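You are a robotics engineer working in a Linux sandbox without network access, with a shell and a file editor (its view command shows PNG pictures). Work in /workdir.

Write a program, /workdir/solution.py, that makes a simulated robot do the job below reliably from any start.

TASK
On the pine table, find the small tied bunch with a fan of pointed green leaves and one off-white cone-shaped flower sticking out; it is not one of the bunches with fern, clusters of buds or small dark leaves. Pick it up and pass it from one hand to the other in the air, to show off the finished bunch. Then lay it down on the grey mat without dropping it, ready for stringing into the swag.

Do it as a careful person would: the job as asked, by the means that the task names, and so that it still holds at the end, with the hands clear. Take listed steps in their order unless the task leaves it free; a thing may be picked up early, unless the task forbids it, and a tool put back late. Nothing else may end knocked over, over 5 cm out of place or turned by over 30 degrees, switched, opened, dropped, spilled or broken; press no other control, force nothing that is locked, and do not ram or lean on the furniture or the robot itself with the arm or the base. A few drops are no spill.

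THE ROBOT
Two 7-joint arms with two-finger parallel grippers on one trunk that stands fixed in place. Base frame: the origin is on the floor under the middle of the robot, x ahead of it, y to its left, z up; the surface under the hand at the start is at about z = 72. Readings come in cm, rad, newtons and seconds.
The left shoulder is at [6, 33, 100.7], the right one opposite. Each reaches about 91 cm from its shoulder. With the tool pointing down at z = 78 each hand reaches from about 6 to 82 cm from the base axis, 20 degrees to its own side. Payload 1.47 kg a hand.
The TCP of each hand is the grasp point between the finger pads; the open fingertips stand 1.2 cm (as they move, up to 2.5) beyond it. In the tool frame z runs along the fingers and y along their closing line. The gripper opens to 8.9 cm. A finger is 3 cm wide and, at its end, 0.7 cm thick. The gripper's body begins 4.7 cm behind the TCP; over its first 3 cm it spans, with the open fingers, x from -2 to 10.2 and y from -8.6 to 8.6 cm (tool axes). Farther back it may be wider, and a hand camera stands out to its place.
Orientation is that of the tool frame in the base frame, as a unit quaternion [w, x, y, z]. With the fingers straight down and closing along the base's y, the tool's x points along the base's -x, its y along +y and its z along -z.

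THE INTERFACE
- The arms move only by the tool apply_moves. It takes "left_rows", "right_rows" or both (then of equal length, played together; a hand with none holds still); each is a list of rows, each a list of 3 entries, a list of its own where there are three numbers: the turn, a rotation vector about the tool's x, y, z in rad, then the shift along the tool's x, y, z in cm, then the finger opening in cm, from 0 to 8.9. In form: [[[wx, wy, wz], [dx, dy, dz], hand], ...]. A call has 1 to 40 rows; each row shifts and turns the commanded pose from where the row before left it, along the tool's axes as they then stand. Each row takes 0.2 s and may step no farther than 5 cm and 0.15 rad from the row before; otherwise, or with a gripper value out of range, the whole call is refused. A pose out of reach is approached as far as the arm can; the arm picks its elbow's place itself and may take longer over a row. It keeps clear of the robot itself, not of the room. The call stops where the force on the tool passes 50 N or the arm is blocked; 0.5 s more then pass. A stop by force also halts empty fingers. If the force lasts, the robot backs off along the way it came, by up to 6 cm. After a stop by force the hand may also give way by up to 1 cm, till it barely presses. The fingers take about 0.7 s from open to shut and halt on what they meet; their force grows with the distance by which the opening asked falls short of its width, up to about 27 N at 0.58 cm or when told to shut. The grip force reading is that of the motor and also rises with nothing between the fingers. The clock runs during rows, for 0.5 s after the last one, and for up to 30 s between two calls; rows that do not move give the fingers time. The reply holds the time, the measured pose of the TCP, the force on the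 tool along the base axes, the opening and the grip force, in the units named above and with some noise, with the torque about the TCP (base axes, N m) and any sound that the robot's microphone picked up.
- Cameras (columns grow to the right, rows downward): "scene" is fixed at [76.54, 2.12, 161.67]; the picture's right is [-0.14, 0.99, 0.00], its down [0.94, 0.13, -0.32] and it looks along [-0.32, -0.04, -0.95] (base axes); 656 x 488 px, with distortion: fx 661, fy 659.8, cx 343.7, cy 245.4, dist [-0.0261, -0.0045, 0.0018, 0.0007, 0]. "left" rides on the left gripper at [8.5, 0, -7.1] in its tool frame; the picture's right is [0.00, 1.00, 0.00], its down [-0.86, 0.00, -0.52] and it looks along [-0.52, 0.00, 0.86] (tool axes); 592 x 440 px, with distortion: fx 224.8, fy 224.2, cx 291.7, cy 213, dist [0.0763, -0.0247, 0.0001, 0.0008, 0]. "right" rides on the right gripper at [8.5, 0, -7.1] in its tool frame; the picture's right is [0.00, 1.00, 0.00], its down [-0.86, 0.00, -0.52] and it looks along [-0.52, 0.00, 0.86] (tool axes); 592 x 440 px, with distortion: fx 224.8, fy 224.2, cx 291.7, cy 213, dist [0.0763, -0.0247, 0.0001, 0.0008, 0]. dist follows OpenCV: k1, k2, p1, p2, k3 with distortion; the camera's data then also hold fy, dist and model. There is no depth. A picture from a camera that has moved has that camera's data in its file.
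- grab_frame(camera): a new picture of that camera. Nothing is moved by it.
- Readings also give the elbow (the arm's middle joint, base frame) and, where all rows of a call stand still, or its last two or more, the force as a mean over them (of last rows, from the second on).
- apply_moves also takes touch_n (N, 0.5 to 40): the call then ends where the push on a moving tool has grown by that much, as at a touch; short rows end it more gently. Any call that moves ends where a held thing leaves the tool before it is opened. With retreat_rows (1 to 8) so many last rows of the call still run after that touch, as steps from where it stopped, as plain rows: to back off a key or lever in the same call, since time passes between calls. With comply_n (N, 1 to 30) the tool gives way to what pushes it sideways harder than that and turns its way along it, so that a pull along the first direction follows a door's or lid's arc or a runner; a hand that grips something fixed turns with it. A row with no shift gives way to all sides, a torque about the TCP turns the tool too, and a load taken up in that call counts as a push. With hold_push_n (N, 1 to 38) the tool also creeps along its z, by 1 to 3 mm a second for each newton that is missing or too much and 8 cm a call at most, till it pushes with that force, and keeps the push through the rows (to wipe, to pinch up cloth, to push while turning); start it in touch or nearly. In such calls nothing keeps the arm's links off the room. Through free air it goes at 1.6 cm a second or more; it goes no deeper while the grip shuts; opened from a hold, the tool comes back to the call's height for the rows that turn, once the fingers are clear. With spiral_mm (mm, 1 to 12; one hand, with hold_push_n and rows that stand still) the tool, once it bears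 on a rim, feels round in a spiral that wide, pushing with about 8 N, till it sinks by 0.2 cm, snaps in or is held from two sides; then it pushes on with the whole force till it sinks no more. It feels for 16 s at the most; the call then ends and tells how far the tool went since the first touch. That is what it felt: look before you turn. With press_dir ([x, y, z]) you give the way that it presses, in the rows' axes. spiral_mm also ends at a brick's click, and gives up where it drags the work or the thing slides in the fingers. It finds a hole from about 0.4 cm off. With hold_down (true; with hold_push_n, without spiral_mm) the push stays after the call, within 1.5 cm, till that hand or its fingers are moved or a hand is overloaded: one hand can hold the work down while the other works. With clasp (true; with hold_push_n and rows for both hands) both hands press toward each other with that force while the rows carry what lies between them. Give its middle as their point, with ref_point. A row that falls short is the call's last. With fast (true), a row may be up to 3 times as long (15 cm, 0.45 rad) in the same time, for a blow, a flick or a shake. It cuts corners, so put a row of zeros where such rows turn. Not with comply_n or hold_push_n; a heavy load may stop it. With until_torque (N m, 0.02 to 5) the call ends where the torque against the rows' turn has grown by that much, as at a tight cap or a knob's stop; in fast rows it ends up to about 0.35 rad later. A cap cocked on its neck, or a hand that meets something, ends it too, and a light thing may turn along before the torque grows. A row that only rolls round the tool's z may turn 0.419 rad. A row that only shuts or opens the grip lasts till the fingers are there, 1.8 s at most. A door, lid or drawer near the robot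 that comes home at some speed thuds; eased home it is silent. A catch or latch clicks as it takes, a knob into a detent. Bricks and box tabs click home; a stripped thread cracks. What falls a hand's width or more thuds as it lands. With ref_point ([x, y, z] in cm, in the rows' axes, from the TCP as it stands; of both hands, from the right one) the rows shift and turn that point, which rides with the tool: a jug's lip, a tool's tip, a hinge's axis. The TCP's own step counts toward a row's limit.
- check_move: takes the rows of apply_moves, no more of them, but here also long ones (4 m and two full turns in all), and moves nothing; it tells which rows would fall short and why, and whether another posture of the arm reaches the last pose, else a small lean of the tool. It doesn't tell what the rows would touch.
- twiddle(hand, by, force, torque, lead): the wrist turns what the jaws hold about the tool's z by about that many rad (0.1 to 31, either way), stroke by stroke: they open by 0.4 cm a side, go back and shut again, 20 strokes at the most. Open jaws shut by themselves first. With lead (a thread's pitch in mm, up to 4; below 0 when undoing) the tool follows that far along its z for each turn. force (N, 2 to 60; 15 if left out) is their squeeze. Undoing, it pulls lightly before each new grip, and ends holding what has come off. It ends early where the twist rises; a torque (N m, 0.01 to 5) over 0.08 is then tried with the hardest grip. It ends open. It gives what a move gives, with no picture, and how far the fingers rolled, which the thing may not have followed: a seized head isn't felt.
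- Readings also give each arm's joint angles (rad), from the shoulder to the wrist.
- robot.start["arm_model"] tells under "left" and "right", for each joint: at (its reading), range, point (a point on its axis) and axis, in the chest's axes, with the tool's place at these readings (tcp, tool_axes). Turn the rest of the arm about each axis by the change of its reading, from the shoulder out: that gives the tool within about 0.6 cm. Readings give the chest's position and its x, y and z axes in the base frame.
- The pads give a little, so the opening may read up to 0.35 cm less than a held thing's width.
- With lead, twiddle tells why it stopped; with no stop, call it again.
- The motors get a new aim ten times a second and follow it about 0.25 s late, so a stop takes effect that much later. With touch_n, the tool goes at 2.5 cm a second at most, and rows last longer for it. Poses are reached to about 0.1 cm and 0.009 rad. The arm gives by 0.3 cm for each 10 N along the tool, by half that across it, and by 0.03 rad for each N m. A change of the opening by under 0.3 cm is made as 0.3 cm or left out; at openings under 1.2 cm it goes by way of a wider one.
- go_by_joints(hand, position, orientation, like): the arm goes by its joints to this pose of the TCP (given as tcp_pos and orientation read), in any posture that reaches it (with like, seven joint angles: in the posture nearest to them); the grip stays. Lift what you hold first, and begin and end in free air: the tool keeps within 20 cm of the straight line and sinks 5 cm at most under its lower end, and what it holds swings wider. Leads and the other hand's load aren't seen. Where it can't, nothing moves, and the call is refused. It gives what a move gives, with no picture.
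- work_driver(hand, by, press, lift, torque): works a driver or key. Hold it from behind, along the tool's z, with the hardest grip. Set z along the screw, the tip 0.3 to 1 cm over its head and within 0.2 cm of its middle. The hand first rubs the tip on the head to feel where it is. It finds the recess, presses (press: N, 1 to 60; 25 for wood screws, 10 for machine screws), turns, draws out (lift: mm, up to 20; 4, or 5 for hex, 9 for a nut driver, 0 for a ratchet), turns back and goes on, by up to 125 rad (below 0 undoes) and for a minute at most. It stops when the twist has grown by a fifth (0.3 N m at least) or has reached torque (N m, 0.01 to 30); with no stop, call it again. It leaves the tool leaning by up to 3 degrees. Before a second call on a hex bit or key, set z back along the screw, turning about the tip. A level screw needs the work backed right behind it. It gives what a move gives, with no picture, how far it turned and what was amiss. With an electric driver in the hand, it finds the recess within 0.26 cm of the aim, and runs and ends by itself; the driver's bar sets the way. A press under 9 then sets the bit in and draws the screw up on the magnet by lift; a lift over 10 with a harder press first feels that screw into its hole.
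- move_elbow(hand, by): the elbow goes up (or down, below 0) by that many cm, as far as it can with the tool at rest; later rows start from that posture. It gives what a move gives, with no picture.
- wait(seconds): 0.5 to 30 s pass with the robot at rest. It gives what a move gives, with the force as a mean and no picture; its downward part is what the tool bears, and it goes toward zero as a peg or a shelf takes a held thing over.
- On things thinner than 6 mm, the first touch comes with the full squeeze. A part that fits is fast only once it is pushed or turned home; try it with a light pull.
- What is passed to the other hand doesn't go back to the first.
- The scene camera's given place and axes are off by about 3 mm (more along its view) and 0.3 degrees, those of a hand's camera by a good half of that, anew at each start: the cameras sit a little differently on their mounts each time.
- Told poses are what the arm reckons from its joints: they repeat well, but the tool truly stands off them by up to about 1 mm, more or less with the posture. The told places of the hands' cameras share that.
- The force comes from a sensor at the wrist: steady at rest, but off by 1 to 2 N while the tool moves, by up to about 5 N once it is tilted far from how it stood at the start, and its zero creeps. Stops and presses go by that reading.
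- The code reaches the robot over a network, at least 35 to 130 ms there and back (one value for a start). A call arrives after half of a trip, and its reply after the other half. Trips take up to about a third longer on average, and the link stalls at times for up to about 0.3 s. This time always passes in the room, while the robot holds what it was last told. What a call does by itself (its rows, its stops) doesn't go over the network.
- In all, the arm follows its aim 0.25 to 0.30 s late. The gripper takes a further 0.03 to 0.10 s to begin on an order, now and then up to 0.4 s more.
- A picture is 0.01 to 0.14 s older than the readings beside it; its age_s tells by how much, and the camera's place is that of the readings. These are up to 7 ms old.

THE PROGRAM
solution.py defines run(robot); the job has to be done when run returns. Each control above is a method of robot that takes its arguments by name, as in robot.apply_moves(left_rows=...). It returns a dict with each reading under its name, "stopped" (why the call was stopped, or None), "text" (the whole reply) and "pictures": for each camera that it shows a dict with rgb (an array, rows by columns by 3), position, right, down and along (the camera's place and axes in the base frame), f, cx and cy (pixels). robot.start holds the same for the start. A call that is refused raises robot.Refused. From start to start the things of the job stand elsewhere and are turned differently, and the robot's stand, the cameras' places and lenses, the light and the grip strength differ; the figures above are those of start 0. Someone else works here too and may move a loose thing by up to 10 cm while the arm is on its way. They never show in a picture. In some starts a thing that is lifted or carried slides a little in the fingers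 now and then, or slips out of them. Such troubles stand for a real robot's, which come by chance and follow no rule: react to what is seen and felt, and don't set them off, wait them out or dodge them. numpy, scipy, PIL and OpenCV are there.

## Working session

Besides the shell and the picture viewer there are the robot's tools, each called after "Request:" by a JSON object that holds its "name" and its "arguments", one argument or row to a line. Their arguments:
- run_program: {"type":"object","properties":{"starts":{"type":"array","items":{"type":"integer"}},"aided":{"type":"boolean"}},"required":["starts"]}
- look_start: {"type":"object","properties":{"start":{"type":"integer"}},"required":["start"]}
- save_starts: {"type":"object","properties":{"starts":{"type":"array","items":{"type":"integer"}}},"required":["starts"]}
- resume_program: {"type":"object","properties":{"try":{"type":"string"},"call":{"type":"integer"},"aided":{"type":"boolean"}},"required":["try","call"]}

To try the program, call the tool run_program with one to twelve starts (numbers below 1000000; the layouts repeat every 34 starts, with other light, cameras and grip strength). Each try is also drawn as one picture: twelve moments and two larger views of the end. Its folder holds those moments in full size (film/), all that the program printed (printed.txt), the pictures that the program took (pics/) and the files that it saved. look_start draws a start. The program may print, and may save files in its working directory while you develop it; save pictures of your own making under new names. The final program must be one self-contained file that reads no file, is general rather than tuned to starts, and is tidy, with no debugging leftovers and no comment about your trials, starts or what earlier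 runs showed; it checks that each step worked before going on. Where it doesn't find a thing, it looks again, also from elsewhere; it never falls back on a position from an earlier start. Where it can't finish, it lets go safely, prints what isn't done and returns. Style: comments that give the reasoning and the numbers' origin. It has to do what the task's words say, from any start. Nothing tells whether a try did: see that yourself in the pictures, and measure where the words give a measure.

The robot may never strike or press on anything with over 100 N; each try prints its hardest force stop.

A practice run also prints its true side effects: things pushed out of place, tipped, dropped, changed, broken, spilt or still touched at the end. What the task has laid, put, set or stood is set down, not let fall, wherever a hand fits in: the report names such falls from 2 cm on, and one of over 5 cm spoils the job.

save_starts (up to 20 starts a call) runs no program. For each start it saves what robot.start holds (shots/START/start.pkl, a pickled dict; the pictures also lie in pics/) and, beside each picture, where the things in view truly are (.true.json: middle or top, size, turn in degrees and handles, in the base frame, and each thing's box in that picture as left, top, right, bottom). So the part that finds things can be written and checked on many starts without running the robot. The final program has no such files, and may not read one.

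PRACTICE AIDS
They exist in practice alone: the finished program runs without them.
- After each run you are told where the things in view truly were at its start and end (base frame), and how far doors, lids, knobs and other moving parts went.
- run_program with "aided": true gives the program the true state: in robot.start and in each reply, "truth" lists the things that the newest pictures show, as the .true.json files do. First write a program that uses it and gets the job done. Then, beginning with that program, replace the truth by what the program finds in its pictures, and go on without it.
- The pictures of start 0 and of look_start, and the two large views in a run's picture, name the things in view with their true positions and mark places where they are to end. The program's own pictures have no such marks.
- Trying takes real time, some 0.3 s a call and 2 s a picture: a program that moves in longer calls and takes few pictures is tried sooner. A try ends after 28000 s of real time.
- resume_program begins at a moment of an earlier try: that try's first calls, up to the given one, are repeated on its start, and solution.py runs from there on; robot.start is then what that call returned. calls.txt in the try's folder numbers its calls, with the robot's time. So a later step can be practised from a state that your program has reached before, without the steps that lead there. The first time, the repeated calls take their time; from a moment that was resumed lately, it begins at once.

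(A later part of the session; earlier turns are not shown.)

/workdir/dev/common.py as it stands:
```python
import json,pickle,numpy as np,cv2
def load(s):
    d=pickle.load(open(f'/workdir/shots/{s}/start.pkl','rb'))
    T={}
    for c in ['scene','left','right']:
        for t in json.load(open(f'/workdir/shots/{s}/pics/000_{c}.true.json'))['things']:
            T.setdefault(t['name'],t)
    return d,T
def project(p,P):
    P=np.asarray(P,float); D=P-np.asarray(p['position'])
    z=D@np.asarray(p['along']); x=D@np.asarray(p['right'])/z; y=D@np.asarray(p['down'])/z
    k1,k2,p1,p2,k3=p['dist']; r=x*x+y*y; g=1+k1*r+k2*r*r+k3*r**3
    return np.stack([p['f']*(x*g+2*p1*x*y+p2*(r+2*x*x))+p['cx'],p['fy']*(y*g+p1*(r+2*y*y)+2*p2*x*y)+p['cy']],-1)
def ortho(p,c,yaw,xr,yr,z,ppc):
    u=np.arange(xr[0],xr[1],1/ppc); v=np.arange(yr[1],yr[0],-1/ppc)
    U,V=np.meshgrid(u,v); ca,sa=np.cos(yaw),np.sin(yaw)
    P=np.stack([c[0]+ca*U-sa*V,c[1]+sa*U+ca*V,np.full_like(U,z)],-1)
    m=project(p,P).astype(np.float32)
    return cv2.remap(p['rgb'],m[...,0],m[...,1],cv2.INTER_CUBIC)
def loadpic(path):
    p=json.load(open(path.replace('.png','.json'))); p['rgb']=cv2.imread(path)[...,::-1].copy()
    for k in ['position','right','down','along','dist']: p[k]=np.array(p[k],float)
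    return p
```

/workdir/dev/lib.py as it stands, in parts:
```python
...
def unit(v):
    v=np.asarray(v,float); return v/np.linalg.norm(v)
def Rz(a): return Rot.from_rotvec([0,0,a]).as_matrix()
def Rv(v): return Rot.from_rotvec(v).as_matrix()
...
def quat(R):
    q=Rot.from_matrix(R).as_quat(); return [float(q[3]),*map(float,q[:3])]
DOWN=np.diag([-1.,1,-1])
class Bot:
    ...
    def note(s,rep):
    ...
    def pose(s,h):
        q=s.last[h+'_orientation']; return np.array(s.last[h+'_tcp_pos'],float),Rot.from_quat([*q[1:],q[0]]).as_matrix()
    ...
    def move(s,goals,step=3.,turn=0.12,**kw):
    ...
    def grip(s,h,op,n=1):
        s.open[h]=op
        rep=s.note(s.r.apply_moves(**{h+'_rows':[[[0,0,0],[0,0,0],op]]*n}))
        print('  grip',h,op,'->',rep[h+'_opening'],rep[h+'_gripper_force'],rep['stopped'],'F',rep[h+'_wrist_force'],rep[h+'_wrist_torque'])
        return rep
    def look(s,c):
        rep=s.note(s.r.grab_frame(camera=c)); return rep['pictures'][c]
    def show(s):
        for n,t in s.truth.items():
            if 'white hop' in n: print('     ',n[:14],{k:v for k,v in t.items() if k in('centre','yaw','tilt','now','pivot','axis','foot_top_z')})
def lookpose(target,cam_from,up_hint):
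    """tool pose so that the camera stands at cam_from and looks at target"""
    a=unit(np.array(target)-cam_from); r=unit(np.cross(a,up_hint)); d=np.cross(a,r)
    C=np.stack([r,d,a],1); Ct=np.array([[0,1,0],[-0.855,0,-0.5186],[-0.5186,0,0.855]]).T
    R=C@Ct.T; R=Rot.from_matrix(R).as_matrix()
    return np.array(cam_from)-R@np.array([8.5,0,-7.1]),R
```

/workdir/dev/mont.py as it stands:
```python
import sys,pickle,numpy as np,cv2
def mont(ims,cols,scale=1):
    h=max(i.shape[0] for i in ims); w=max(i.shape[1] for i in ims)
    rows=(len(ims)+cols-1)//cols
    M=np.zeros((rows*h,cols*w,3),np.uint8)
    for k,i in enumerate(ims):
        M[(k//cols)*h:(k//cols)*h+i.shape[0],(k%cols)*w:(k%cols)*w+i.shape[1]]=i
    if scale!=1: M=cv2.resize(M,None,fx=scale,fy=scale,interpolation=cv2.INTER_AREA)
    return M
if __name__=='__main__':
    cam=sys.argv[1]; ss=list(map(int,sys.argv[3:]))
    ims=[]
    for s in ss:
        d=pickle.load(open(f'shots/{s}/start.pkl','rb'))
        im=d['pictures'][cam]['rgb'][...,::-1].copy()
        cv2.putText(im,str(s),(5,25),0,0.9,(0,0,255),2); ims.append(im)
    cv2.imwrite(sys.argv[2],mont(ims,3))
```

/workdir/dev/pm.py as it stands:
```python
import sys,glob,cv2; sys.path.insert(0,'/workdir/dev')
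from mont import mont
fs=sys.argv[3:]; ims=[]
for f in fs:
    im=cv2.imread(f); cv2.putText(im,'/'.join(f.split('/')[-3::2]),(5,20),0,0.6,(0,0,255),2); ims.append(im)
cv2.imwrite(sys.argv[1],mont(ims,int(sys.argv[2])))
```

View /workdir/view/a.png

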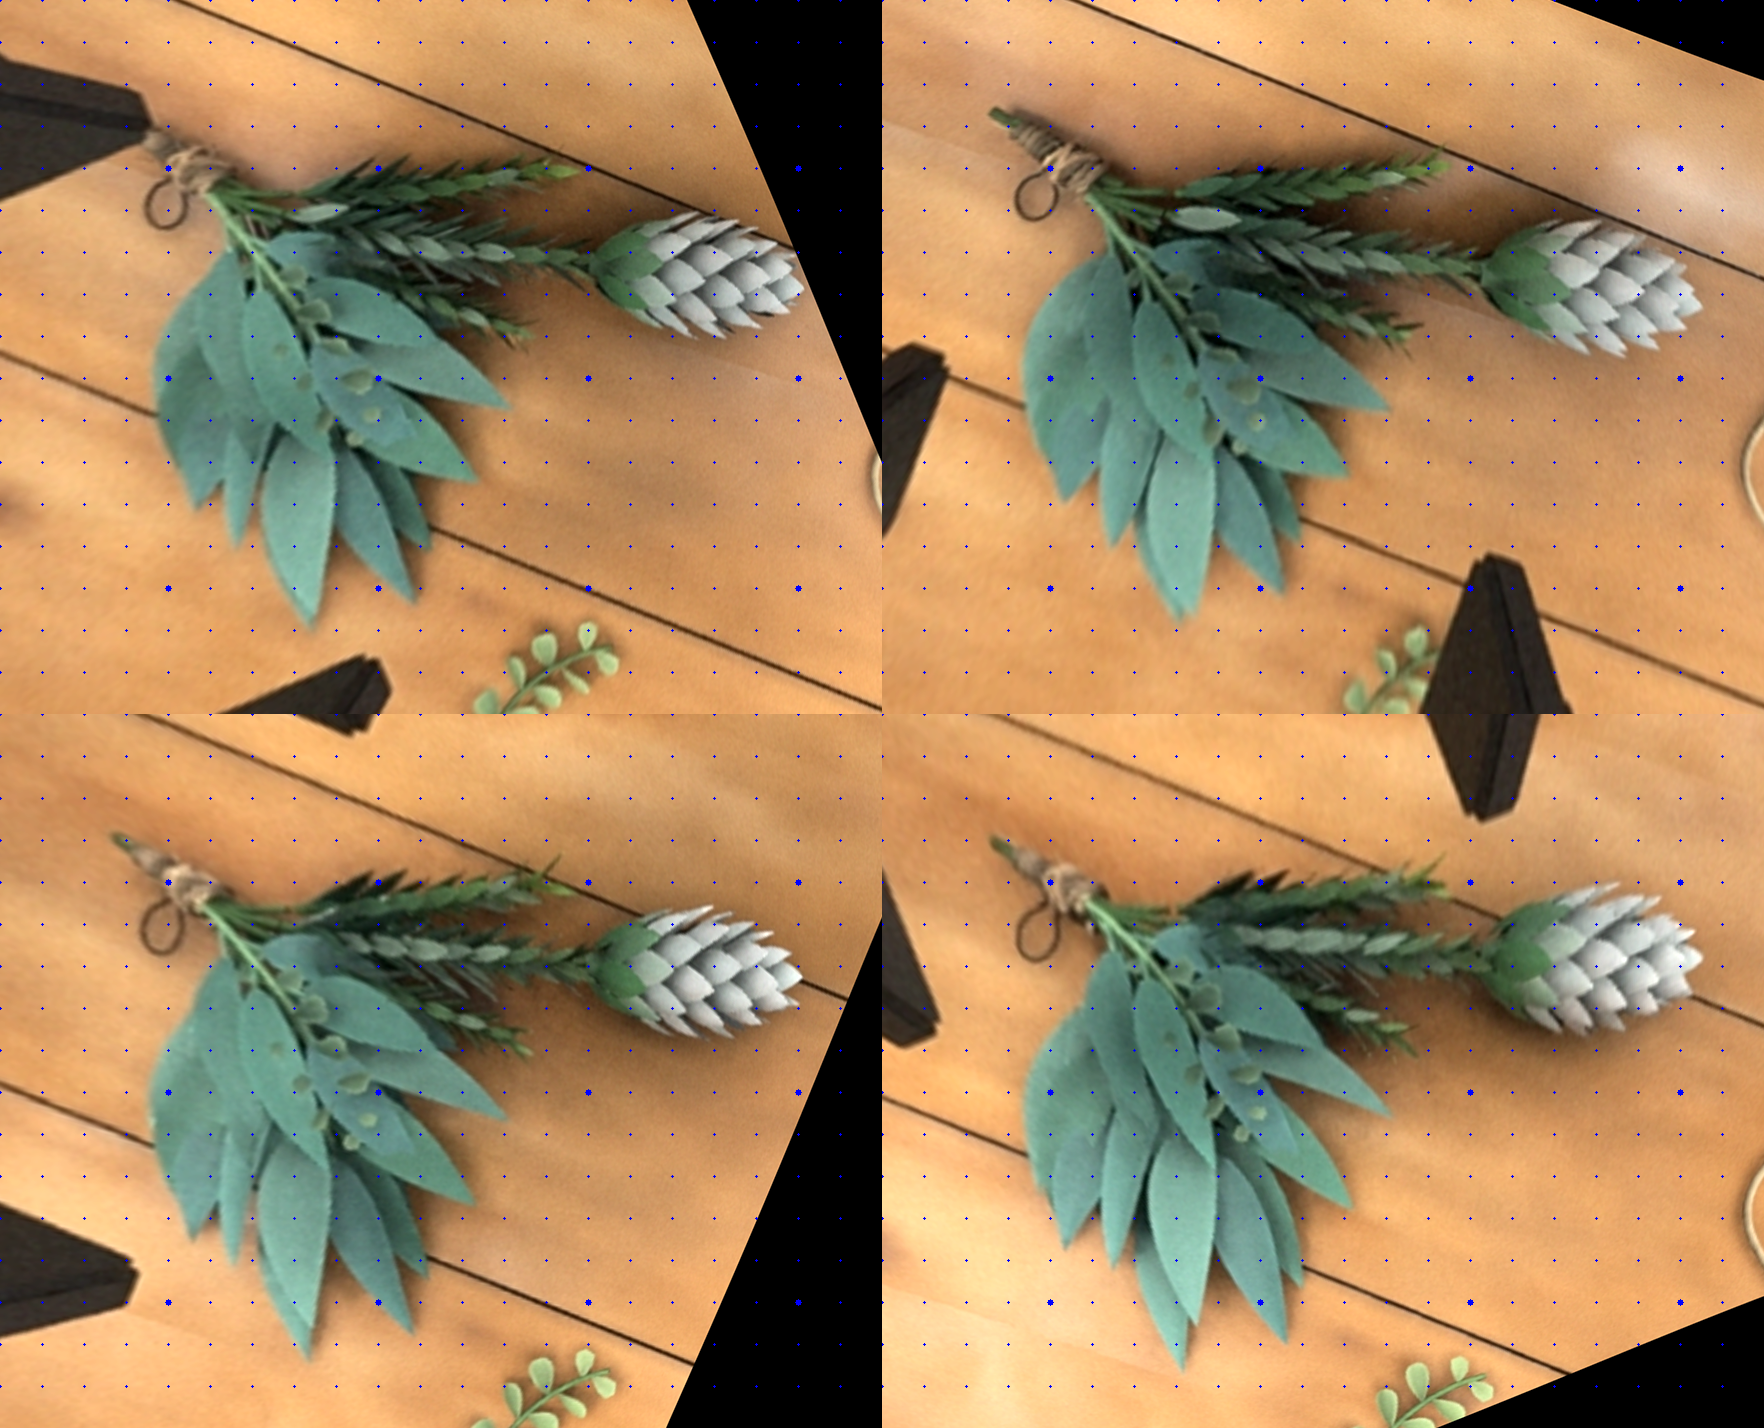

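```bash
cd /workdir; cat > dev/e2.py <<'E'
def go(b,h,p,R,like=None):
    kw={} if like is None else dict(like=like)
    rep=b.note(b.r.go_by_joints(hand=h,position=list(map(float,p)),orientation=quat(R),**kw))
    p0,R0=b.pose(h); print('  go',h,np.array(p),'err',p0-p,rep[h+'_joint angles'],rep['stopped'],rep['time'])
def bunch(b):
    t=b.truth['white hop bunch']; return np.array(t['centre']),Rz(np.radians(t['yaw']))
def run(robot):
    b=Bot(robot)
    print(robot.check_move(right_rows=[[[0,0,0],[-40,0,20],3],[[0,0,-2],[0,0,0],3]]))
    c,B=bunch(b); mid=c+B@[5,-4,0.5]
    for name,site,ang,sgn,op,dz in [('tie',[0.0,0.2],-35,1,3.5,0.15),('cone',[12.4,-2.3],-3,-1,5,0.3),('stalk',[8.7,-2.0],-3,-1,2.6,0.2)]:
        print('==',name)
        c,B=bunch(b); g=c+B@[*site,0]; g[2]=72+2.5+dz
        d=B@Rz(np.radians(ang))@[1,0,0]; x=-sgn*d
        R=np.stack([x,np.cross([0,0,-1],x),[0,0,-1]],1)
        b.grip('right',op)
        go(b,'right',g+[0,0,12],R)
        if name=='tie':
            p,RL=lookpose(mid+[0,0,6],mid+[0,24,12],[0,0,1]) ; 
            try: go(b,'left',p,RL)
            except robot.Refused as e: print(e)
        b.move({'right':(g+[0,0,2],R)}); b.move({'right':(g,R)},step=0.5,touch_n=4)
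        b.look('right')
        b.grip('right',0,3); b.look('right'); b.look('left'); b.show()
        b.move({'right':(g+[0,0,8],R)},step=1)
        rep=b.note(robot.wait(seconds=1)); print(rep['right_wrist_force'],rep['right_wrist_torque'],rep['right_opening'])
        b.look('right'); b.look('left'); b.show()
        b.move({'right':(g+[0,0,0.1],R)},step=1)
        b.grip('right',op,3)
        b.move({'right':(g+[0,0,12],R)},step=2); b.look('right'); b.show()
E
cat dev/lib.py dev/e2.py > solution.py
```

```text
(no output)
```

Request:
{"name": "run_program", "arguments": {
  "starts": [0],
  "aided": true
}}

```text
start 0: the program ran to its end; ended at 59 s after 50 calls; force stops 0; side effects: glue mat was pushed out of place; glue mat is still touched; picture: runs/003_start0/film.png
truly, at the start (base frame, cm): white hop bunch middle [69.0, -19.9, 72.5], turned 157.0 degrees; silicone glue mat middle [54.5, 19.1, 72.6], turned 135.0 degrees; white hop spray of the white hop bunch middle [61.5, -14.6, 73.2], turned to -1.1 degrees (shut 0.0, open 30.0); short piece of twine middle [51.2, -7.3, 72.1]; willow leaf spray of the white hop bunch middle [67.5, -14.1, 73.0], turned to 0.1 degrees (shut 0.0, open 30.0); main spray of the white hop bunch middle [68.2, -14.3, 72.4], turned to 0.4 degrees (shut 0.0, open 30.0); short fern sprig middle [67.2, -3.5, 72.2], turned 135.0 degrees; dark eucalyptus bunch middle [66.8, 25.0, 73.4], turned 135.0 degrees; dark eucalyptus spray of the dark eucalyptus bunch middle [70.1, 28.1, 73.6], turned to -2.0 degrees (shut 0.0, open 30.0); twine offcut middle [78.1, -6.7, 72.1]; wire nippers middle [84.0, -29.1, 72.5], turned 108.0 degrees; main spray of the dark eucalyptus bunch middle [72.3, 30.5, 72.9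], turned to -0.0 degrees (shut 0.0, open 30.0)
truly, at the end (base frame, cm): white hop bunch middle [69.5, -18.8, 72.5], turned 163.0 degrees; silicone glue mat middle [54.3, 19.2, 73.9], turned 136.0 degrees; short fern sprig middle [67.2, -3.5, 72.2], turned 135.0 degrees; white hop spray of the white hop bunch middle [61.6, -14.4, 73.2], turned to -0.6 degrees (shut 0.0, open 30.0); willow leaf spray of the white hop bunch middle [67.4, -13.2, 73.0], turned to 0.5 degrees (shut 0.0, open 30.0); short piece of twine middle [51.2, -7.3, 72.1]; main spray of the white hop bunch middle [68.2, -13.4, 72.4], turned to 0.9 degrees (shut 0.0, open 30.0); twine offcut middle [78.1, -6.7, 72.1]; bead fern bunch middle [78.2, 16.3, 72.6], turned 135.0 degrees; wire nippers middle [84.0, -29.1, 72.5], turned 108.0 degrees; dark eucalyptus bunch middle [66.4, 25.4, 73.4], turned 132.0 degrees; white bud spray of the bead fern bunch middle [81.5, 21.0, 73.9], turned to -4.5 degrees (shut 0.0, open 30.0); nippers handle middle [86.9, -29.1, 72.6], turned to -0.0 degrees (shut 0.0, open 10.0); bead fern spray of the bead fern bunch middle [83.9, 19.4, 73.1], turned to -3.1 degrees (shut 0.0, open 30.0); dark eucalyptus spray of the dark eucalyptus bunch middle [69.9, 28.3, 73.6], turned to -2.1 degrees (shut 0.0, open 30.0); snowberry bunch middle [93.8, -9.3, 73.0], turned 135.0 degrees
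truly, parts that move: white hop spray of the white hop bunch turns from 0 (shut) to 30 (open) degrees: -1.1 at the start, -2.3 to 4 on the way, -0.6 at the end; willow leaf spray of the white hop bunch turns from 0 (shut) to 30 (open) degrees: 0.1 at the start, -2.1 to 11.5 on the way, 0.5 at the end; main spray of the white hop bunch turns from 0 (shut) to 30 (open) degrees: 0.4 at the start, -1.1 to 18.9 on the way, 0.9 at the end; dark eucalyptus spray of the dark eucalyptus bunch turns from 0 (shut) to 30 (open) degrees: -2 at the start, -2.1 to -2 on the way, -2.1 at the end; main spray of the dark eucalyptus bunch turns from 0 (shut) to 30 (open) degrees: -0 at the start, -0.2 to -0 on the way, -0.2 at the end; nippers handle turns from 0 (shut) to 10 (open) degrees: -0 at the start, -0 to -0 on the way, -0 at the end; white bud spray of the snowberry bunch turns from 0 (shut) to 30 (open) degrees: 0.5 at the start, 0.5 to 0.5 on the way, 0.5 at the end; leaf rosette of the leaf rosette bunch turns from 0 (shut) to 30 (open) degrees: -1 at the start, -1 to -1 on the way, -1 at the end
6, 0.27, -0.01], 'pivot': [68.4, -18.8, 72.5], 'now': 0.4}
== stalk
  grip right 2.6 -> 2.64 0.1 None F [0.1, -0.4, 0.1] [0.06, 0.0, 0.0]
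  go right [ 61.63 -14.78  86.7 ] err [-0.03 -0.02  0.05] [-0.19, 0.569, 0.621, 1.67, -0.377, 1.026, -2.201] None 45.0
  move right [ 61.63 -14.78  76.7 ] err [0.06 0.12 0.03] 0.006 F [-0.1, -0.2, 0.5] t 46.4
STOP stopped in row 4 (right hand): the force on the tool changed by as much as was asked; the commanded pose now lies on the row's line, as far along as the tool got
  move right [ 61.63 -14.78  74.7 ] err [0.06 0.05 1.17] 0.006 F [-0.3, -0.5, 0.9] t 47.8
  grip right 0 -> 0.0 19.6 None F [-0.5, -0.2, 4.9] [0.08, -0.05, 0.0]
      white hop bunc {'centre': [69.2, -19.2, 72.5], 'yaw': 162.0, 'tilt': 2, 'foot_top_z': [71.9, 73.0]}
      white hop spra {'centre': [61.4, -14.6, 73.2], 'axis': [0.49, 0.87, -0.03], 'pivot': [68.4, -18.5, 72.4], 'now': -0.8}
      willow leaf sp {'centre': [67.3, -13.6, 73.0], 'axis': [0.97, 0.24, -0.02], 'pivot': [68.4, -18.5, 72.4], 'now': 0.9}
      main spray of  {'centre': [68.0, -13.7, 72.4], 'axis': [0.96, 0.29, -0.02], 'pivot': [68.4, -18.5, 72.4], 'now': 1.3}
  move right [ 61.63 -14.78  82.7 ] err [-0.06 -0.02 -0.26] 0.004 F [-0.2, -0.1, 0.1] t 51.4
[-0.2, -0.1, 0.2] [0.02, -0.03, 0.0] 0.0
      white hop bunc {'centre': [69.2, -19.2, 72.5], 'yaw': 162.0, 'tilt': 1, 'foot_top_z': [72.0, 73.0]}
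      white hop spra {'centre': [61.4, -14.6, 73.2], 'axis': [0.49, 0.87, -0.01], 'pivot': [68.4, -18.5, 72.5], 'now': -0.7}
      willow leaf sp {'centre': [67.3, -13.6, 73.0], 'axis': [0.97, 0.24, 0.0], 'pivot': [68.4, -18.5, 72.5], 'now': -0.1}
      main spray of  {'centre': [68.0, -13.7, 72.4], 'axis': [0.96, 0.29, 0.0], 'pivot': [68.4, -18.5, 72.5], 'now': 0.6}
  move right [ 61.63 -14.78  74.8 ] err [0.29 0.35 1.28] 0.009 F [-3.9, -0.8, 19.3] t 55.2
  grip right 2.6 -> 2.6 0.0 None F [-0.4, -0.3, 0.2] [0.04, -0.08, 0.0]
  move right [ 61.63 -14.78  86.7 ] err [-0.32 -0.25 -1.36] 0.008 F [-0.3, -0.5, -0.1] t 59.2
      white hop bunc {'centre': [69.5, -18.8, 72.5], 'yaw': 163.0, 'tilt': 1, 'foot_top_z': [72.0, 73.0]}
      white hop spra {'centre': [61.6, -14.4, 73.2], 'axis': [0.47, 0.88, -0.02], 'pivot': [68.7, -18.2, 72.5], 'now': -0.6}
      willow leaf sp {'centre': [67.4, -13.2, 73.0], 'axis': [0.96, 0.26, -0.01], 'pivot': [68.7, -18.2, 72.5], 'now': 0.5}
      main spray of  {'centre': [68.2, -13.4, 72.4], 'axis': [0.95, 0.31, -0.01], 'pivot': [68.7, -18.2, 72.5], 'now': 0.9}
```

```bash
cd /workdir; cat runs/003_start0/printed.txt | cut -c1-260; python dev/pm.py view/a.png 3 $(ls runs/003_start0/pics/*.png | grep -v 000_ | head -12)
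```

```text
{'stopped': None, 'text': 'right hand would fall short: row 1, 2 (row 1: joint 1 at its end (1 is at the shoulder); short by 16.5 cm and 0.0 rad; no clear posture reaches the last pose from here)', 'right hand would fall short': 'row 1, 2 (row 1: joint 1 at it
== tie
  grip right 3.5 -> 3.49 0.0 None F [-0.1, 0.1, 0.0] [-0.01, -0.01, 0.0]
  go right [ 68.92 -20.08  86.65] err [-0.02 -0.05  0.  ] [0.518, 0.733, -0.459, 1.354, 0.337, 1.129, 1.031] None 6.2
  go left [65.96  0.44 78.98] err [-4.16 -3.59  1.06] [0.003, 1.314, 0.311, 1.162, 1.363, 1.527, -2.503] stopped (left hand): the arm was blocked (forearm on something outside); the commanded pose is now the measured one 9.1
  move right [ 68.92 -20.08  76.65] err [ 0.02 -0.06  0.02] 0.004 F [0.1, 0.1, 0.7] t 10.4
  move right [ 68.92 -20.08  74.65] err [-0.02 -0.01 -0.05] 0.007 F [0.0, -0.1, 0.0] t 12.0
  grip right 0 -> 0.83 27.4 None F [-2.8, -1.5, 7.1] [0.06, -0.05, 0.01]
      white hop bunc {'centre': [69.0, -19.8, 72.8], 'yaw': 154.0, 'tilt': 15, 'foot_top_z': [71.7, 73.9]}
      white hop spra {'centre': [62.0, -14.1, 74.2], 'axis': [0.57, 0.79, -0.25], 'pivot': [68.3, -19.0, 72.8], 'now': -2.3}
      willow leaf sp {'centre': [67.6, -14.0, 73.6], 'axis': [0.96, 0.11, -0.24], 'pivot': [68.3, -19.0, 72.8], 'now': 7.3}
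      main spray of  {'centre': [68.6, -14.3, 73.3], 'axis': [0.96, 0.15, -0.25], 'pivot': [68.3, -19.0, 72.8], 'now': 15.0}
  move right [ 68.92 -20.08  82.65] err [-0.09  0.01 -0.44] 0.009 F [-0.1, -0.6, -0.4] t 15.8
[-0.1, -0.2, -0.4] [0.02, -0.03, 0.0] 0.77
      white hop bunc {'centre': [68.9, -19.7, 79.9], 'yaw': 154.0, 'tilt': 23, 'foot_top_z': [78.6, 81.2]}
      white hop spra {'centre': [62.0, -14.1, 81.7], 'axis': [0.52, 0.78, -0.36], 'pivot': [68.1, -19.0, 79.9], 'now': -2.3}
      willow leaf sp {'centre': [66.7, -14.1, 80.7], 'axis': [0.93, 0.1, -0.36], 'pivot': [68.1, -19.0, 79.9], 'now': 6.7}
      main spray of  {'centre': [68.1, -14.3, 78.8], 'axis': [0.92, 0.15, -0.37], 'pivot': [68.1, -19.0, 79.9], 'now': -1.0}
  move right [ 68.92 -20.08  74.75] err [0.12 0.02 0.48] 0.009 F [-3.9, -1.1, 7.6] t 19.7
  grip right 3.5 -> 3.52 0.0 None F [0.0, -0.2, 0.2] [0.04, 0.0, 0.0]
  move right [ 68.92 -20.08  86.65] err [-0.04 -0.05 -0.52] 0.005 F [-0.2, -0.1, -0.6] t 23.4
      white hop bunc {'centre': [69.0, -19.7, 72.5], 'yaw': 160.0, 'tilt': 1, 'foot_top_z': [72.0, 73.0]}
      white hop spra {'centre': [61.4, -14.7, 73.2], 'axis': [0.53, 0.85, -0.01], 'pivot': [68.3, -19.0, 72.5], 'now': -1.0}
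      willow leaf sp {'centre': [67.3, -14.0, 73.0], 'axis': [0.98, 0.21, -0.01], 'pivot': [68.3, -19.0, 72.5], 'now': -0.3}
      main spray of  {'centre': [68.1, -14.2, 72.4], 'axis': [0.97, 0.25, -0.01], 'pivot': [68.3, -19.0, 72.5], 'now': 0.3}
== cone
  grip right 5 -> 5.03 0.1 None F [-0.1, -0.3, -0.1] [0.04, -0.02, -0.01]
  go right [ 58.13 -13.3   86.8 ] err [ 0.01  0.01 -0.03] [-0.3, 0.522, 0.773, 1.803, -0.431, 0.995, -2.094] None 28.7
  move right [ 58.13 -13.3   76.8 ] err [0.03 0.1  0.03] 0.005 F [0.0, -0.1, 0.0] t 30.1
  move right [ 58.13 -13.3   74.8 ] err [-0.   -0.06 -0.04] 0.01 F [-0.3, -0.2, 0.6] t 31.6
  grip right 0 -> 2.6 27.3 None F [0.0, -0.2, 0.4] [0.01, 0.0, 0.0]
      white hop bunc {'centre': [69.1, -19.7, 72.5], 'yaw': 161.0, 'tilt': 1, 'foot_top_z': [72.0, 73.0]}
      white hop spra {'centre': [61.4, -14.9, 73.2], 'axis': [0.52, 0.86, -0.01], 'pivot': [68.3, -19.0, 72.5], 'now': -0.9}
      willow leaf sp {'centre': [67.3, -14.0, 73.0], 'axis': [0.98, 0.22, 0.0], 'pivot': [68.3, -19.0, 72.5], 'now': -0.3}
      main spray of  {'centre': [68.0, -14.2, 72.4], 'axis': [0.97, 0.26, -0.01], 'pivot': [68.3, -19.0, 72.5], 'now': 0.4}
  move right [ 58.13 -13.3   82.8 ] err [0.05 0.02 0.03] 0.008 F [-0.2, -0.2, 0.0] t 35.8
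[-0.3, -0.3, 0.1] [0.05, -0.03, 0.0] 2.6
      white hop bunc {'centre': [69.2, -19.5, 80.5], 'yaw': 161.0, 'tilt': 3, 'foot_top_z': [79.9, 81.1]}
      white hop spra {'centre': [61.4, -14.8, 81.2], 'axis': [0.51, 0.86, -0.02], 'pivot': [68.4, -18.8, 80.4], 'now': 1.9}
      willow leaf sp {'centre': [67.4, -13.8, 80.6], 'axis': [0.97, 0.22, 0.02], 'pivot': [68.4, -18.8, 80.4], 'now': -2.1}
      main spray of  {'centre': [68.1, -14.0, 80.1], 'axis': [0.96, 0.27, 0.02], 'pivot': [68.4, -18.8, 80.4], 'now': -1.1}
  move right [ 58.13 -13.3   74.9 ] err [ 0.03  0.05 -0.04] 0.004 F [-0.2, -0.2, 0.0] t 39.6
  grip right 5 -> 5.03 0.1 None F [-0.3, -0.1, 0.2] [0.02, -0.05, 0.0]
  move right [ 58.13 -13.3   86.8 ] err [-0.05 -0.08  0.03] 0.006 F [-0.2, -0.3, 0.3] t 43.1
      white hop bunc {'centre': [69.2, -19.5, 72.5], 'yaw': 161.0, 'tilt': 1, 'foot_top_z': [72.0, 73.0]}
      white hop spra {'centre': [61.4, -14.8, 73.2], 'axis': [0.51, 0.86, -0.02], 'pivot': [68.4, -18.8, 72.5], 'now': -1.0}
      willow leaf sp {'centre': [67.4, -13.8, 73.0], 'axis': [0.97, 0.23, -0.01], 'pivot': [68.4, -18.8, 72.5], 'now': -0.0}
      main spray of  {'centre': [68.0, -14.0, 72.4], 'axis': [0.96, 0.27, -0.01], 'pivot': [68.4, -18.8, 72.5], 'now': 0.4}
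== stalk
  grip right 2.6 -> 2.64 0.1 None F [0.1, -0.4, 0.1] [0.06, 0.0, 0.0]
  go right [ 61.63 -14.78  86.7 ] err [-0.03 -0.02  0.05] [-0.19, 0.569, 0.621, 1.67, -0.377, 1.026, -2.201] None 45.0
  move right [ 61.63 -14.78  76.7 ] err [0.06 0.12 0.03] 0.006 F [-0.1, -0.2, 0.5] t 46.4
STOP stopped in row 4 (right hand): the force on the tool changed by as much as was asked; the commanded pose now lies on the row's line, as far along as the tool got
  move right [ 61.63 -14.78  74.7 ] err [0.06 0.05 1.17] 0.006 F [-0.3, -0.5, 0.9] t 47.8
  grip right 0 -> 0.0 19.6 None F [-0.5, -0.2, 4.9] [0.08, -0.05, 0.0]
      white hop bunc {'centre': [69.2, -19.2, 72.5], 'yaw': 162.0, 'tilt': 2, 'foot_top_z': [71.9, 73.0]}
      white hop spra {'centre': [61.4, -14.6, 73.2], 'axis': [0.49, 0.87, -0.03], 'pivot': [68.4, -18.5, 72.4], 'now': -0.8}
      willow leaf sp {'centre': [67.3, -13.6, 73.0], 'axis': [0.97, 0.24, -0.02], 'pivot': [68.4, -18.5, 72.4], 'now': 0.9}
      main spray of  {'centre': [68.0, -13.7, 72.4], 'axis': [0.96, 0.29, -0.02], 'pivot': [68.4, -18.5, 72.4], 'now': 1.3}
  move right [ 61.63 -14.78  82.7 ] err [-0.06 -0.02 -0.26] 0.004 F [-0.2, -0.1, 0.1] t 51.4
[-0.2, -0.1, 0.2] [0.02, -0.03, 0.0] 0.0
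      white hop bunc {'centre': [69.2, -19.2, 72.5], 'yaw': 162.0, 'tilt': 1, 'foot_top_z': [72.0, 73.0]}
      white hop spra {'centre': [61.4, -14.6, 73.2], 'axis': [0.49, 0.87, -0.01], 'pivot': [68.4, -18.5, 72.5], 'now': -0.7}
      willow leaf sp {'centre': [67.3, -13.6, 73.0], 'axis': [0.97, 0.24, 0.0], 'pivot': [68.4, -18.5, 72.5], 'now': -0.1}
      main spray of  {'centre': [68.0, -13.7, 72.4], 'axis': [0.96, 0.29, 0.0], 'pivot': [68.4, -18.5, 72.5], 'now': 0.6}
  move right [ 61.63 -14.78  74.8 ] err [0.29 0.35 1.28] 0.009 F [-3.9, -0.8, 19.3] t 55.2
  grip right 2.6 -> 2.6 0.0 None F [-0.4, -0.3, 0.2] [0.04, -0.08, 0.0]
  move right [ 61.63 -14.78  86.7 ] err [-0.32 -0.25 -1.36] 0.008 F [-0.3, -0.5, -0.1] t 59.2
      white hop bunc {'centre': [69.5, -18.8, 72.5], 'yaw': 163.0, 'tilt': 1, 'foot_top_z': [72.0, 73.0]}
      white hop spra {'centre': [61.6, -14.4, 73.2], 'axis': [0.47, 0.88, -0.02], 'pivot': [68.7, -18.2, 72.5], 'now': -0.6}
      willow leaf sp {'centre': [67.4, -13.2, 73.0], 'axis': [0.96, 0.26, -0.01], 'pivot': [68.7, -18.2, 72.5], 'now': 0.5}
      main spray of  {'centre': [68.2, -13.4, 72.4], 'axis': [0.95, 0.31, -0.01], 'pivot': [68.7, -18.2, 72.5], 'now': 0.9}
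```

View /workdir/view/a.png

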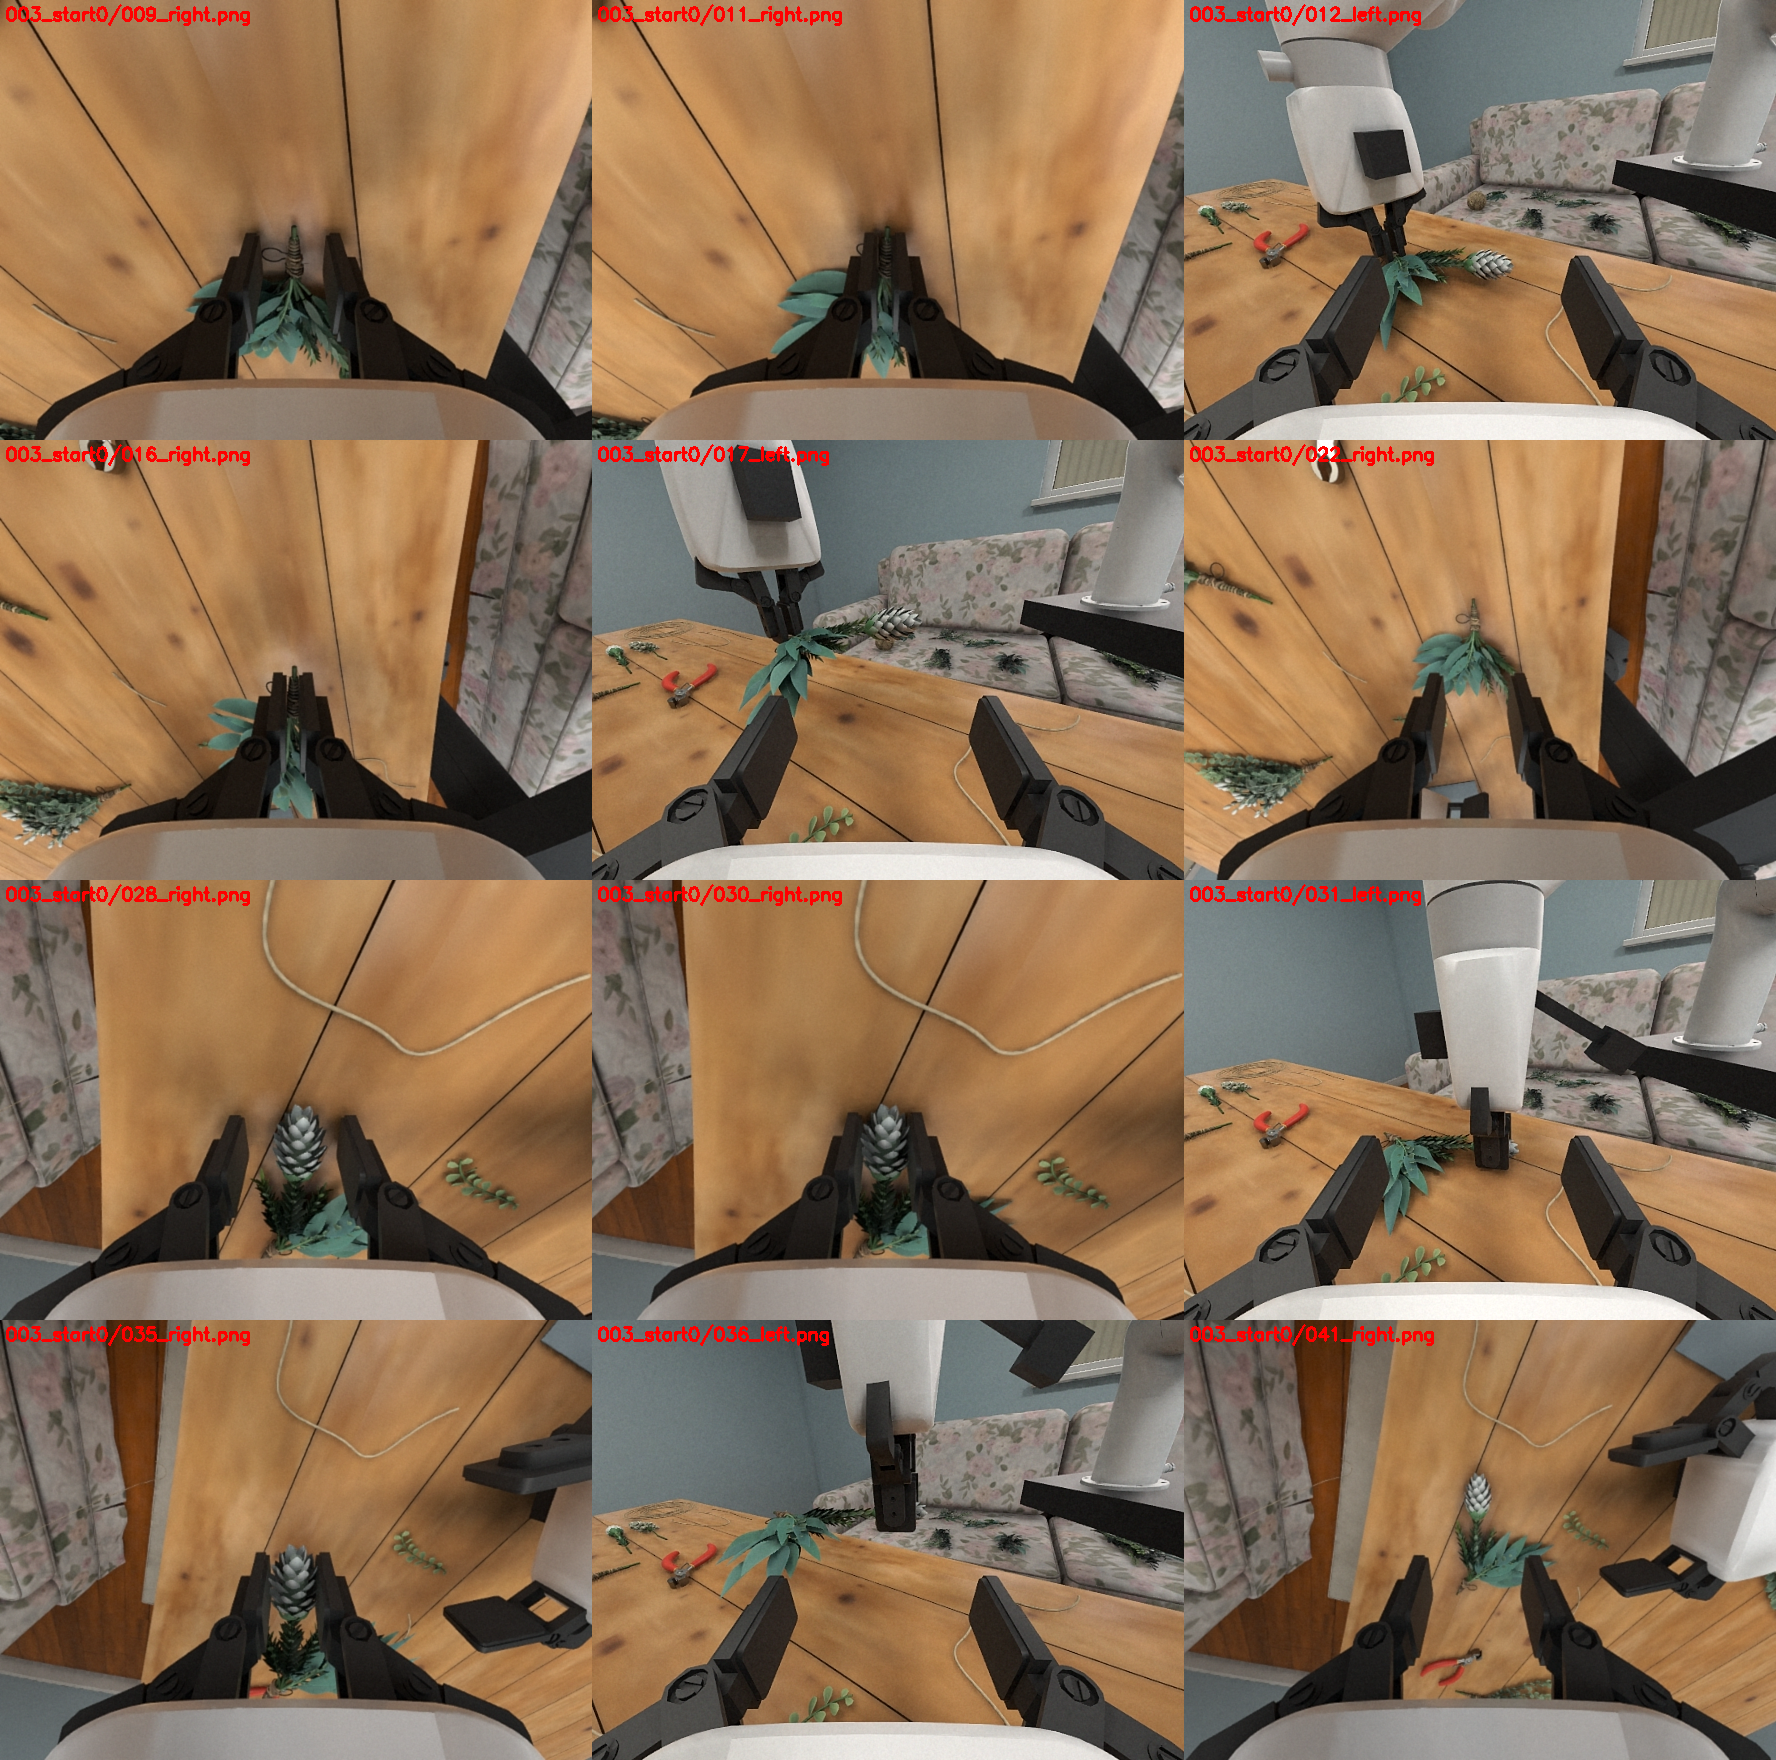

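```bash
cd /workdir; cat > dev/kin.py <<'E'
def turn(axis,a):
    x,y,z=axis; K=np.array([[0,-z,y],[z,0,-x],[-y,x,0.]]); return np.eye(3)+np.sin(a)*K+(1-np.cos(a))*K@K
class Arm:
    def __init__(s,start,h):
        m=start['arm_model'][h]; C=np.array(start['chest axes']).T; o=np.array(start['chest position'])
        s.at=np.array(m['at']); s.lo,s.hi=np.array(m['range']).T
        s.pt=np.array(m['point'])@C.T+o; s.ax=np.array([unit(a) for a in m['axis']])@C.T
        s.tcp=C@m['tcp']+o; s.R=Rot.from_matrix(C@np.array(m['tool_axes']).T).as_matrix(); s.sh=s.pt[0]
    def fk(s,q):
        R=np.eye(3); t=np.zeros(3); P=[];A=[]
        for i in range(7):
            P.append(R@s.pt[i]+t); A.append(R@s.ax[i])
            R=R@turn(s.ax[i],q[i]-s.at[i]); t=P[-1]-R@s.pt[i]
        return R@s.tcp+t,R@s.R,np.array(P),np.array(A)
    def ik(s,p,R,q=None):
        if q is None:
            d=p-20*R[:,2]-s.sh; q=np.array([np.arctan2(d[1],d[0])*s.ax[0][2],0.2,0,1.6,0,1.3,0.])
            _,R0,_,A=s.fk(q); q[6]=np.arctan2(np.cross(R0[:,0],R[:,0])@A[6],R0[:,0]@R[:,0])
        q=np.array(q,float)
        for it in range(40):
            p0,R0,P,A=s.fk(q); e=np.r_[(p-p0)/30,Rot.from_matrix(R@R0.T).as_rotvec()]
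            if np.abs(e).max()<1e-3: return q
            J=np.vstack([np.cross(A,p0-P).T/30,A.T]); J[:,2]=0
            dq=J.T@np.linalg.solve(J@J.T+1e-3*np.eye(6),e); q+=dq*min(1,0.5/np.abs(dq).max())
        return None
E
cat > dev/t1.py <<'E'
exec(open('dev/lib.py').read()); exec(open('dev/kin.py').read())
import sys; sys.path.insert(0,'dev')
from common import *
d,T=load(0)
for h in ['right','left']:
    a=Arm(d,h); print(a.fk(np.zeros(7)))
a=Arm(d,'right'); print(a.fk([0.518, 0.733, -0.459, 1.354, 0.337, 1.129, 1.031])[:2], a.fk([-0.3, 0.522, 0.773, 1.803, -0.431, 0.995, -2.094])[0])
for r in [12,15,20,30,50,65,70,72,75,78,80,83,86]:
    for lean in [0,10,20,30,40,50]:
        R=Rv([0,-np.radians(lean),0])@DOWN
        q=a.ik(np.array([6+r,-33,73.3])-1.3*R[:,2],R)
        if q is not None and q[3]<2.8: print(r,lean,q,a.fk(q)[2][[3,4,6],2]); break
for s in range(20):
    d,T=load(s); b=T['white hop bunch']; B=Rz(np.radians(b['yaw'])); c=np.array(b['centre']); cone=c+B@[12.4,-2.3,0]
    m=np.array(T['silicone glue mat']['centre'])
    f=lambda p,y:round(float(np.hypot(p[0]-6,p[1]-y)))
    print(s,'tie R',f(c,-33),'L',f(c,33),' cone R',f(cone,-33),'L',f(cone,33),' mat R',f(m,-33),'L',f(m,33))
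E
python dev/t1.py
```

```text
(array([ -4.07, -32.97, 188.93]), array([[-1.,  0.,  0.],
       [-0., -1.,  0.],
       [ 0.,  0.,  1.]]), array([[  6.01, -32.98, 100.69],
       [  6.01, -32.98, 100.69],
       [  6.01, -32.98, 129.99],
       [ 11.26, -32.98, 129.99],
       [  3.52, -32.98, 164.25],
       [  3.52, -32.98, 164.25],
       [ -4.08, -32.98, 173.95]]), array([[ 0.,  0.,  1.],
       [ 0.,  1.,  0.],
       [ 0.,  0.,  1.],
       [ 0.,  1., -0.],
       [ 0.,  0.,  1.],
       [-0.,  1., -0.],
       [ 0.,  0.,  1.]]))
(array([ -4.1 ,  33.01, 188.93]), array([[-1.,  0., -0.],
       [-0., -1., -0.],
       [-0., -0.,  1.]]), array([[  6.01,  33.02, 100.69],
       [  6.01,  33.02, 100.69],
       [  6.01,  33.02, 129.99],
       [ 11.26,  33.03, 129.99],
       [  3.51,  33.02, 164.24],
       [  3.51,  33.02, 164.24],
       [ -4.1 ,  33.02, 173.95]]), array([[ 0.,  0., -1.],
       [-0.,  1.,  0.],
       [ 0., -0., -1.],
       [-0.,  1.,  0.],
       [ 0., -0., -1.],
       [-0.,  1.,  0.],
       [ 0.,  0., -1.]]))
(array([ 68.93, -20.15,  86.67]), array([[ 0.53, -0.85,  0.  ],
       [-0.85, -0.53,  0.  ],
       [-0.  , -0.  , -1.  ]])) [ 58.09 -13.22  86.67]
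50 0 [-0.    0.47  0.    2.12 -0.    0.55  3.14] [124.47  99.28  89.58]
65 0 [-0.    0.89  0.    1.37 -0.    0.88  3.14] [115.11  99.28  89.58]
70 0 [-0.    1.11  0.    0.96 -0.    1.07  3.14] [108.92  99.28  89.58]
72 0 [-0.    1.28  0.    0.65 -0.    1.21  3.14] [104.05  99.28  89.58]
75 10 [-0.    1.18  0.    0.88 -0.    0.9   3.14] [106.92  97.57  89.33]
78 20 [-0.    1.17  0.    0.98  0.    0.64  3.14] [107.31  95.12  88.6 ]
80 20 [-0.    1.32  0.    0.7   0.    0.78  3.14] [102.88  95.12  88.6 ]
83 30 [-0.    1.35  0.    0.74  0.    0.53  3.14] [102.06  92.    87.4 ]
86 40 [-0.    1.49  0.    0.57  0.    0.38  3.14] [97.71 88.32 85.77]
0 tie R 64 L 82  cone R 56 L 70  mat R 71 L 50
1 tie R 51 L 55  cone R 55 L 44  mat R 76 L 57
2 tie R 58 L 80  cone R 46 L 70  mat R 71 L 55
3 tie R 52 L 43  cone R 40 L 42  mat R 77 L 49
4 tie R 65 L 87  cone R 62 L 93  mat R 76 L 53
5 tie R 66 L 86  cone R 76 L 98  mat R 67 L 57
6 tie R 52 L 59  cone R 46 L 68  mat R 72 L 59
7 tie R 24 L 84  cone R 16 L 71  mat R 48 L 70
8 tie R 74 L 82  cone R 86 L 87  mat R 77 L 49
9 tie R 58 L 73  cone R 70 L 81  mat R 71 L 50
10 tie R 68 L 83  cone R 80 L 88  mat R 76 L 57
11 tie R 28 L 84  cone R 40 L 94  mat R 48 L 70
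12 tie R 52 L 44  cone R 60 L 55  mat R 77 L 49
13 tie R 67 L 83  cone R 58 L 71  mat R 77 L 49
14 tie R 64 L 83  cone R 62 L 72  mat R 76 L 53
15 tie R 62 L 81  cone R 72 L 81  mat R 76 L 53
16 tie R 34 L 59  cone R 29 L 70  mat R 66 L 49
17 tie R 57 L 66  cone R 45 L 68  mat R 77 L 66
18 tie R 82 L 100  cone R 77 L 88  mat R 77 L 62
19 tie R 56 L 64  cone R 44 L 64  mat R 77 L 66
```

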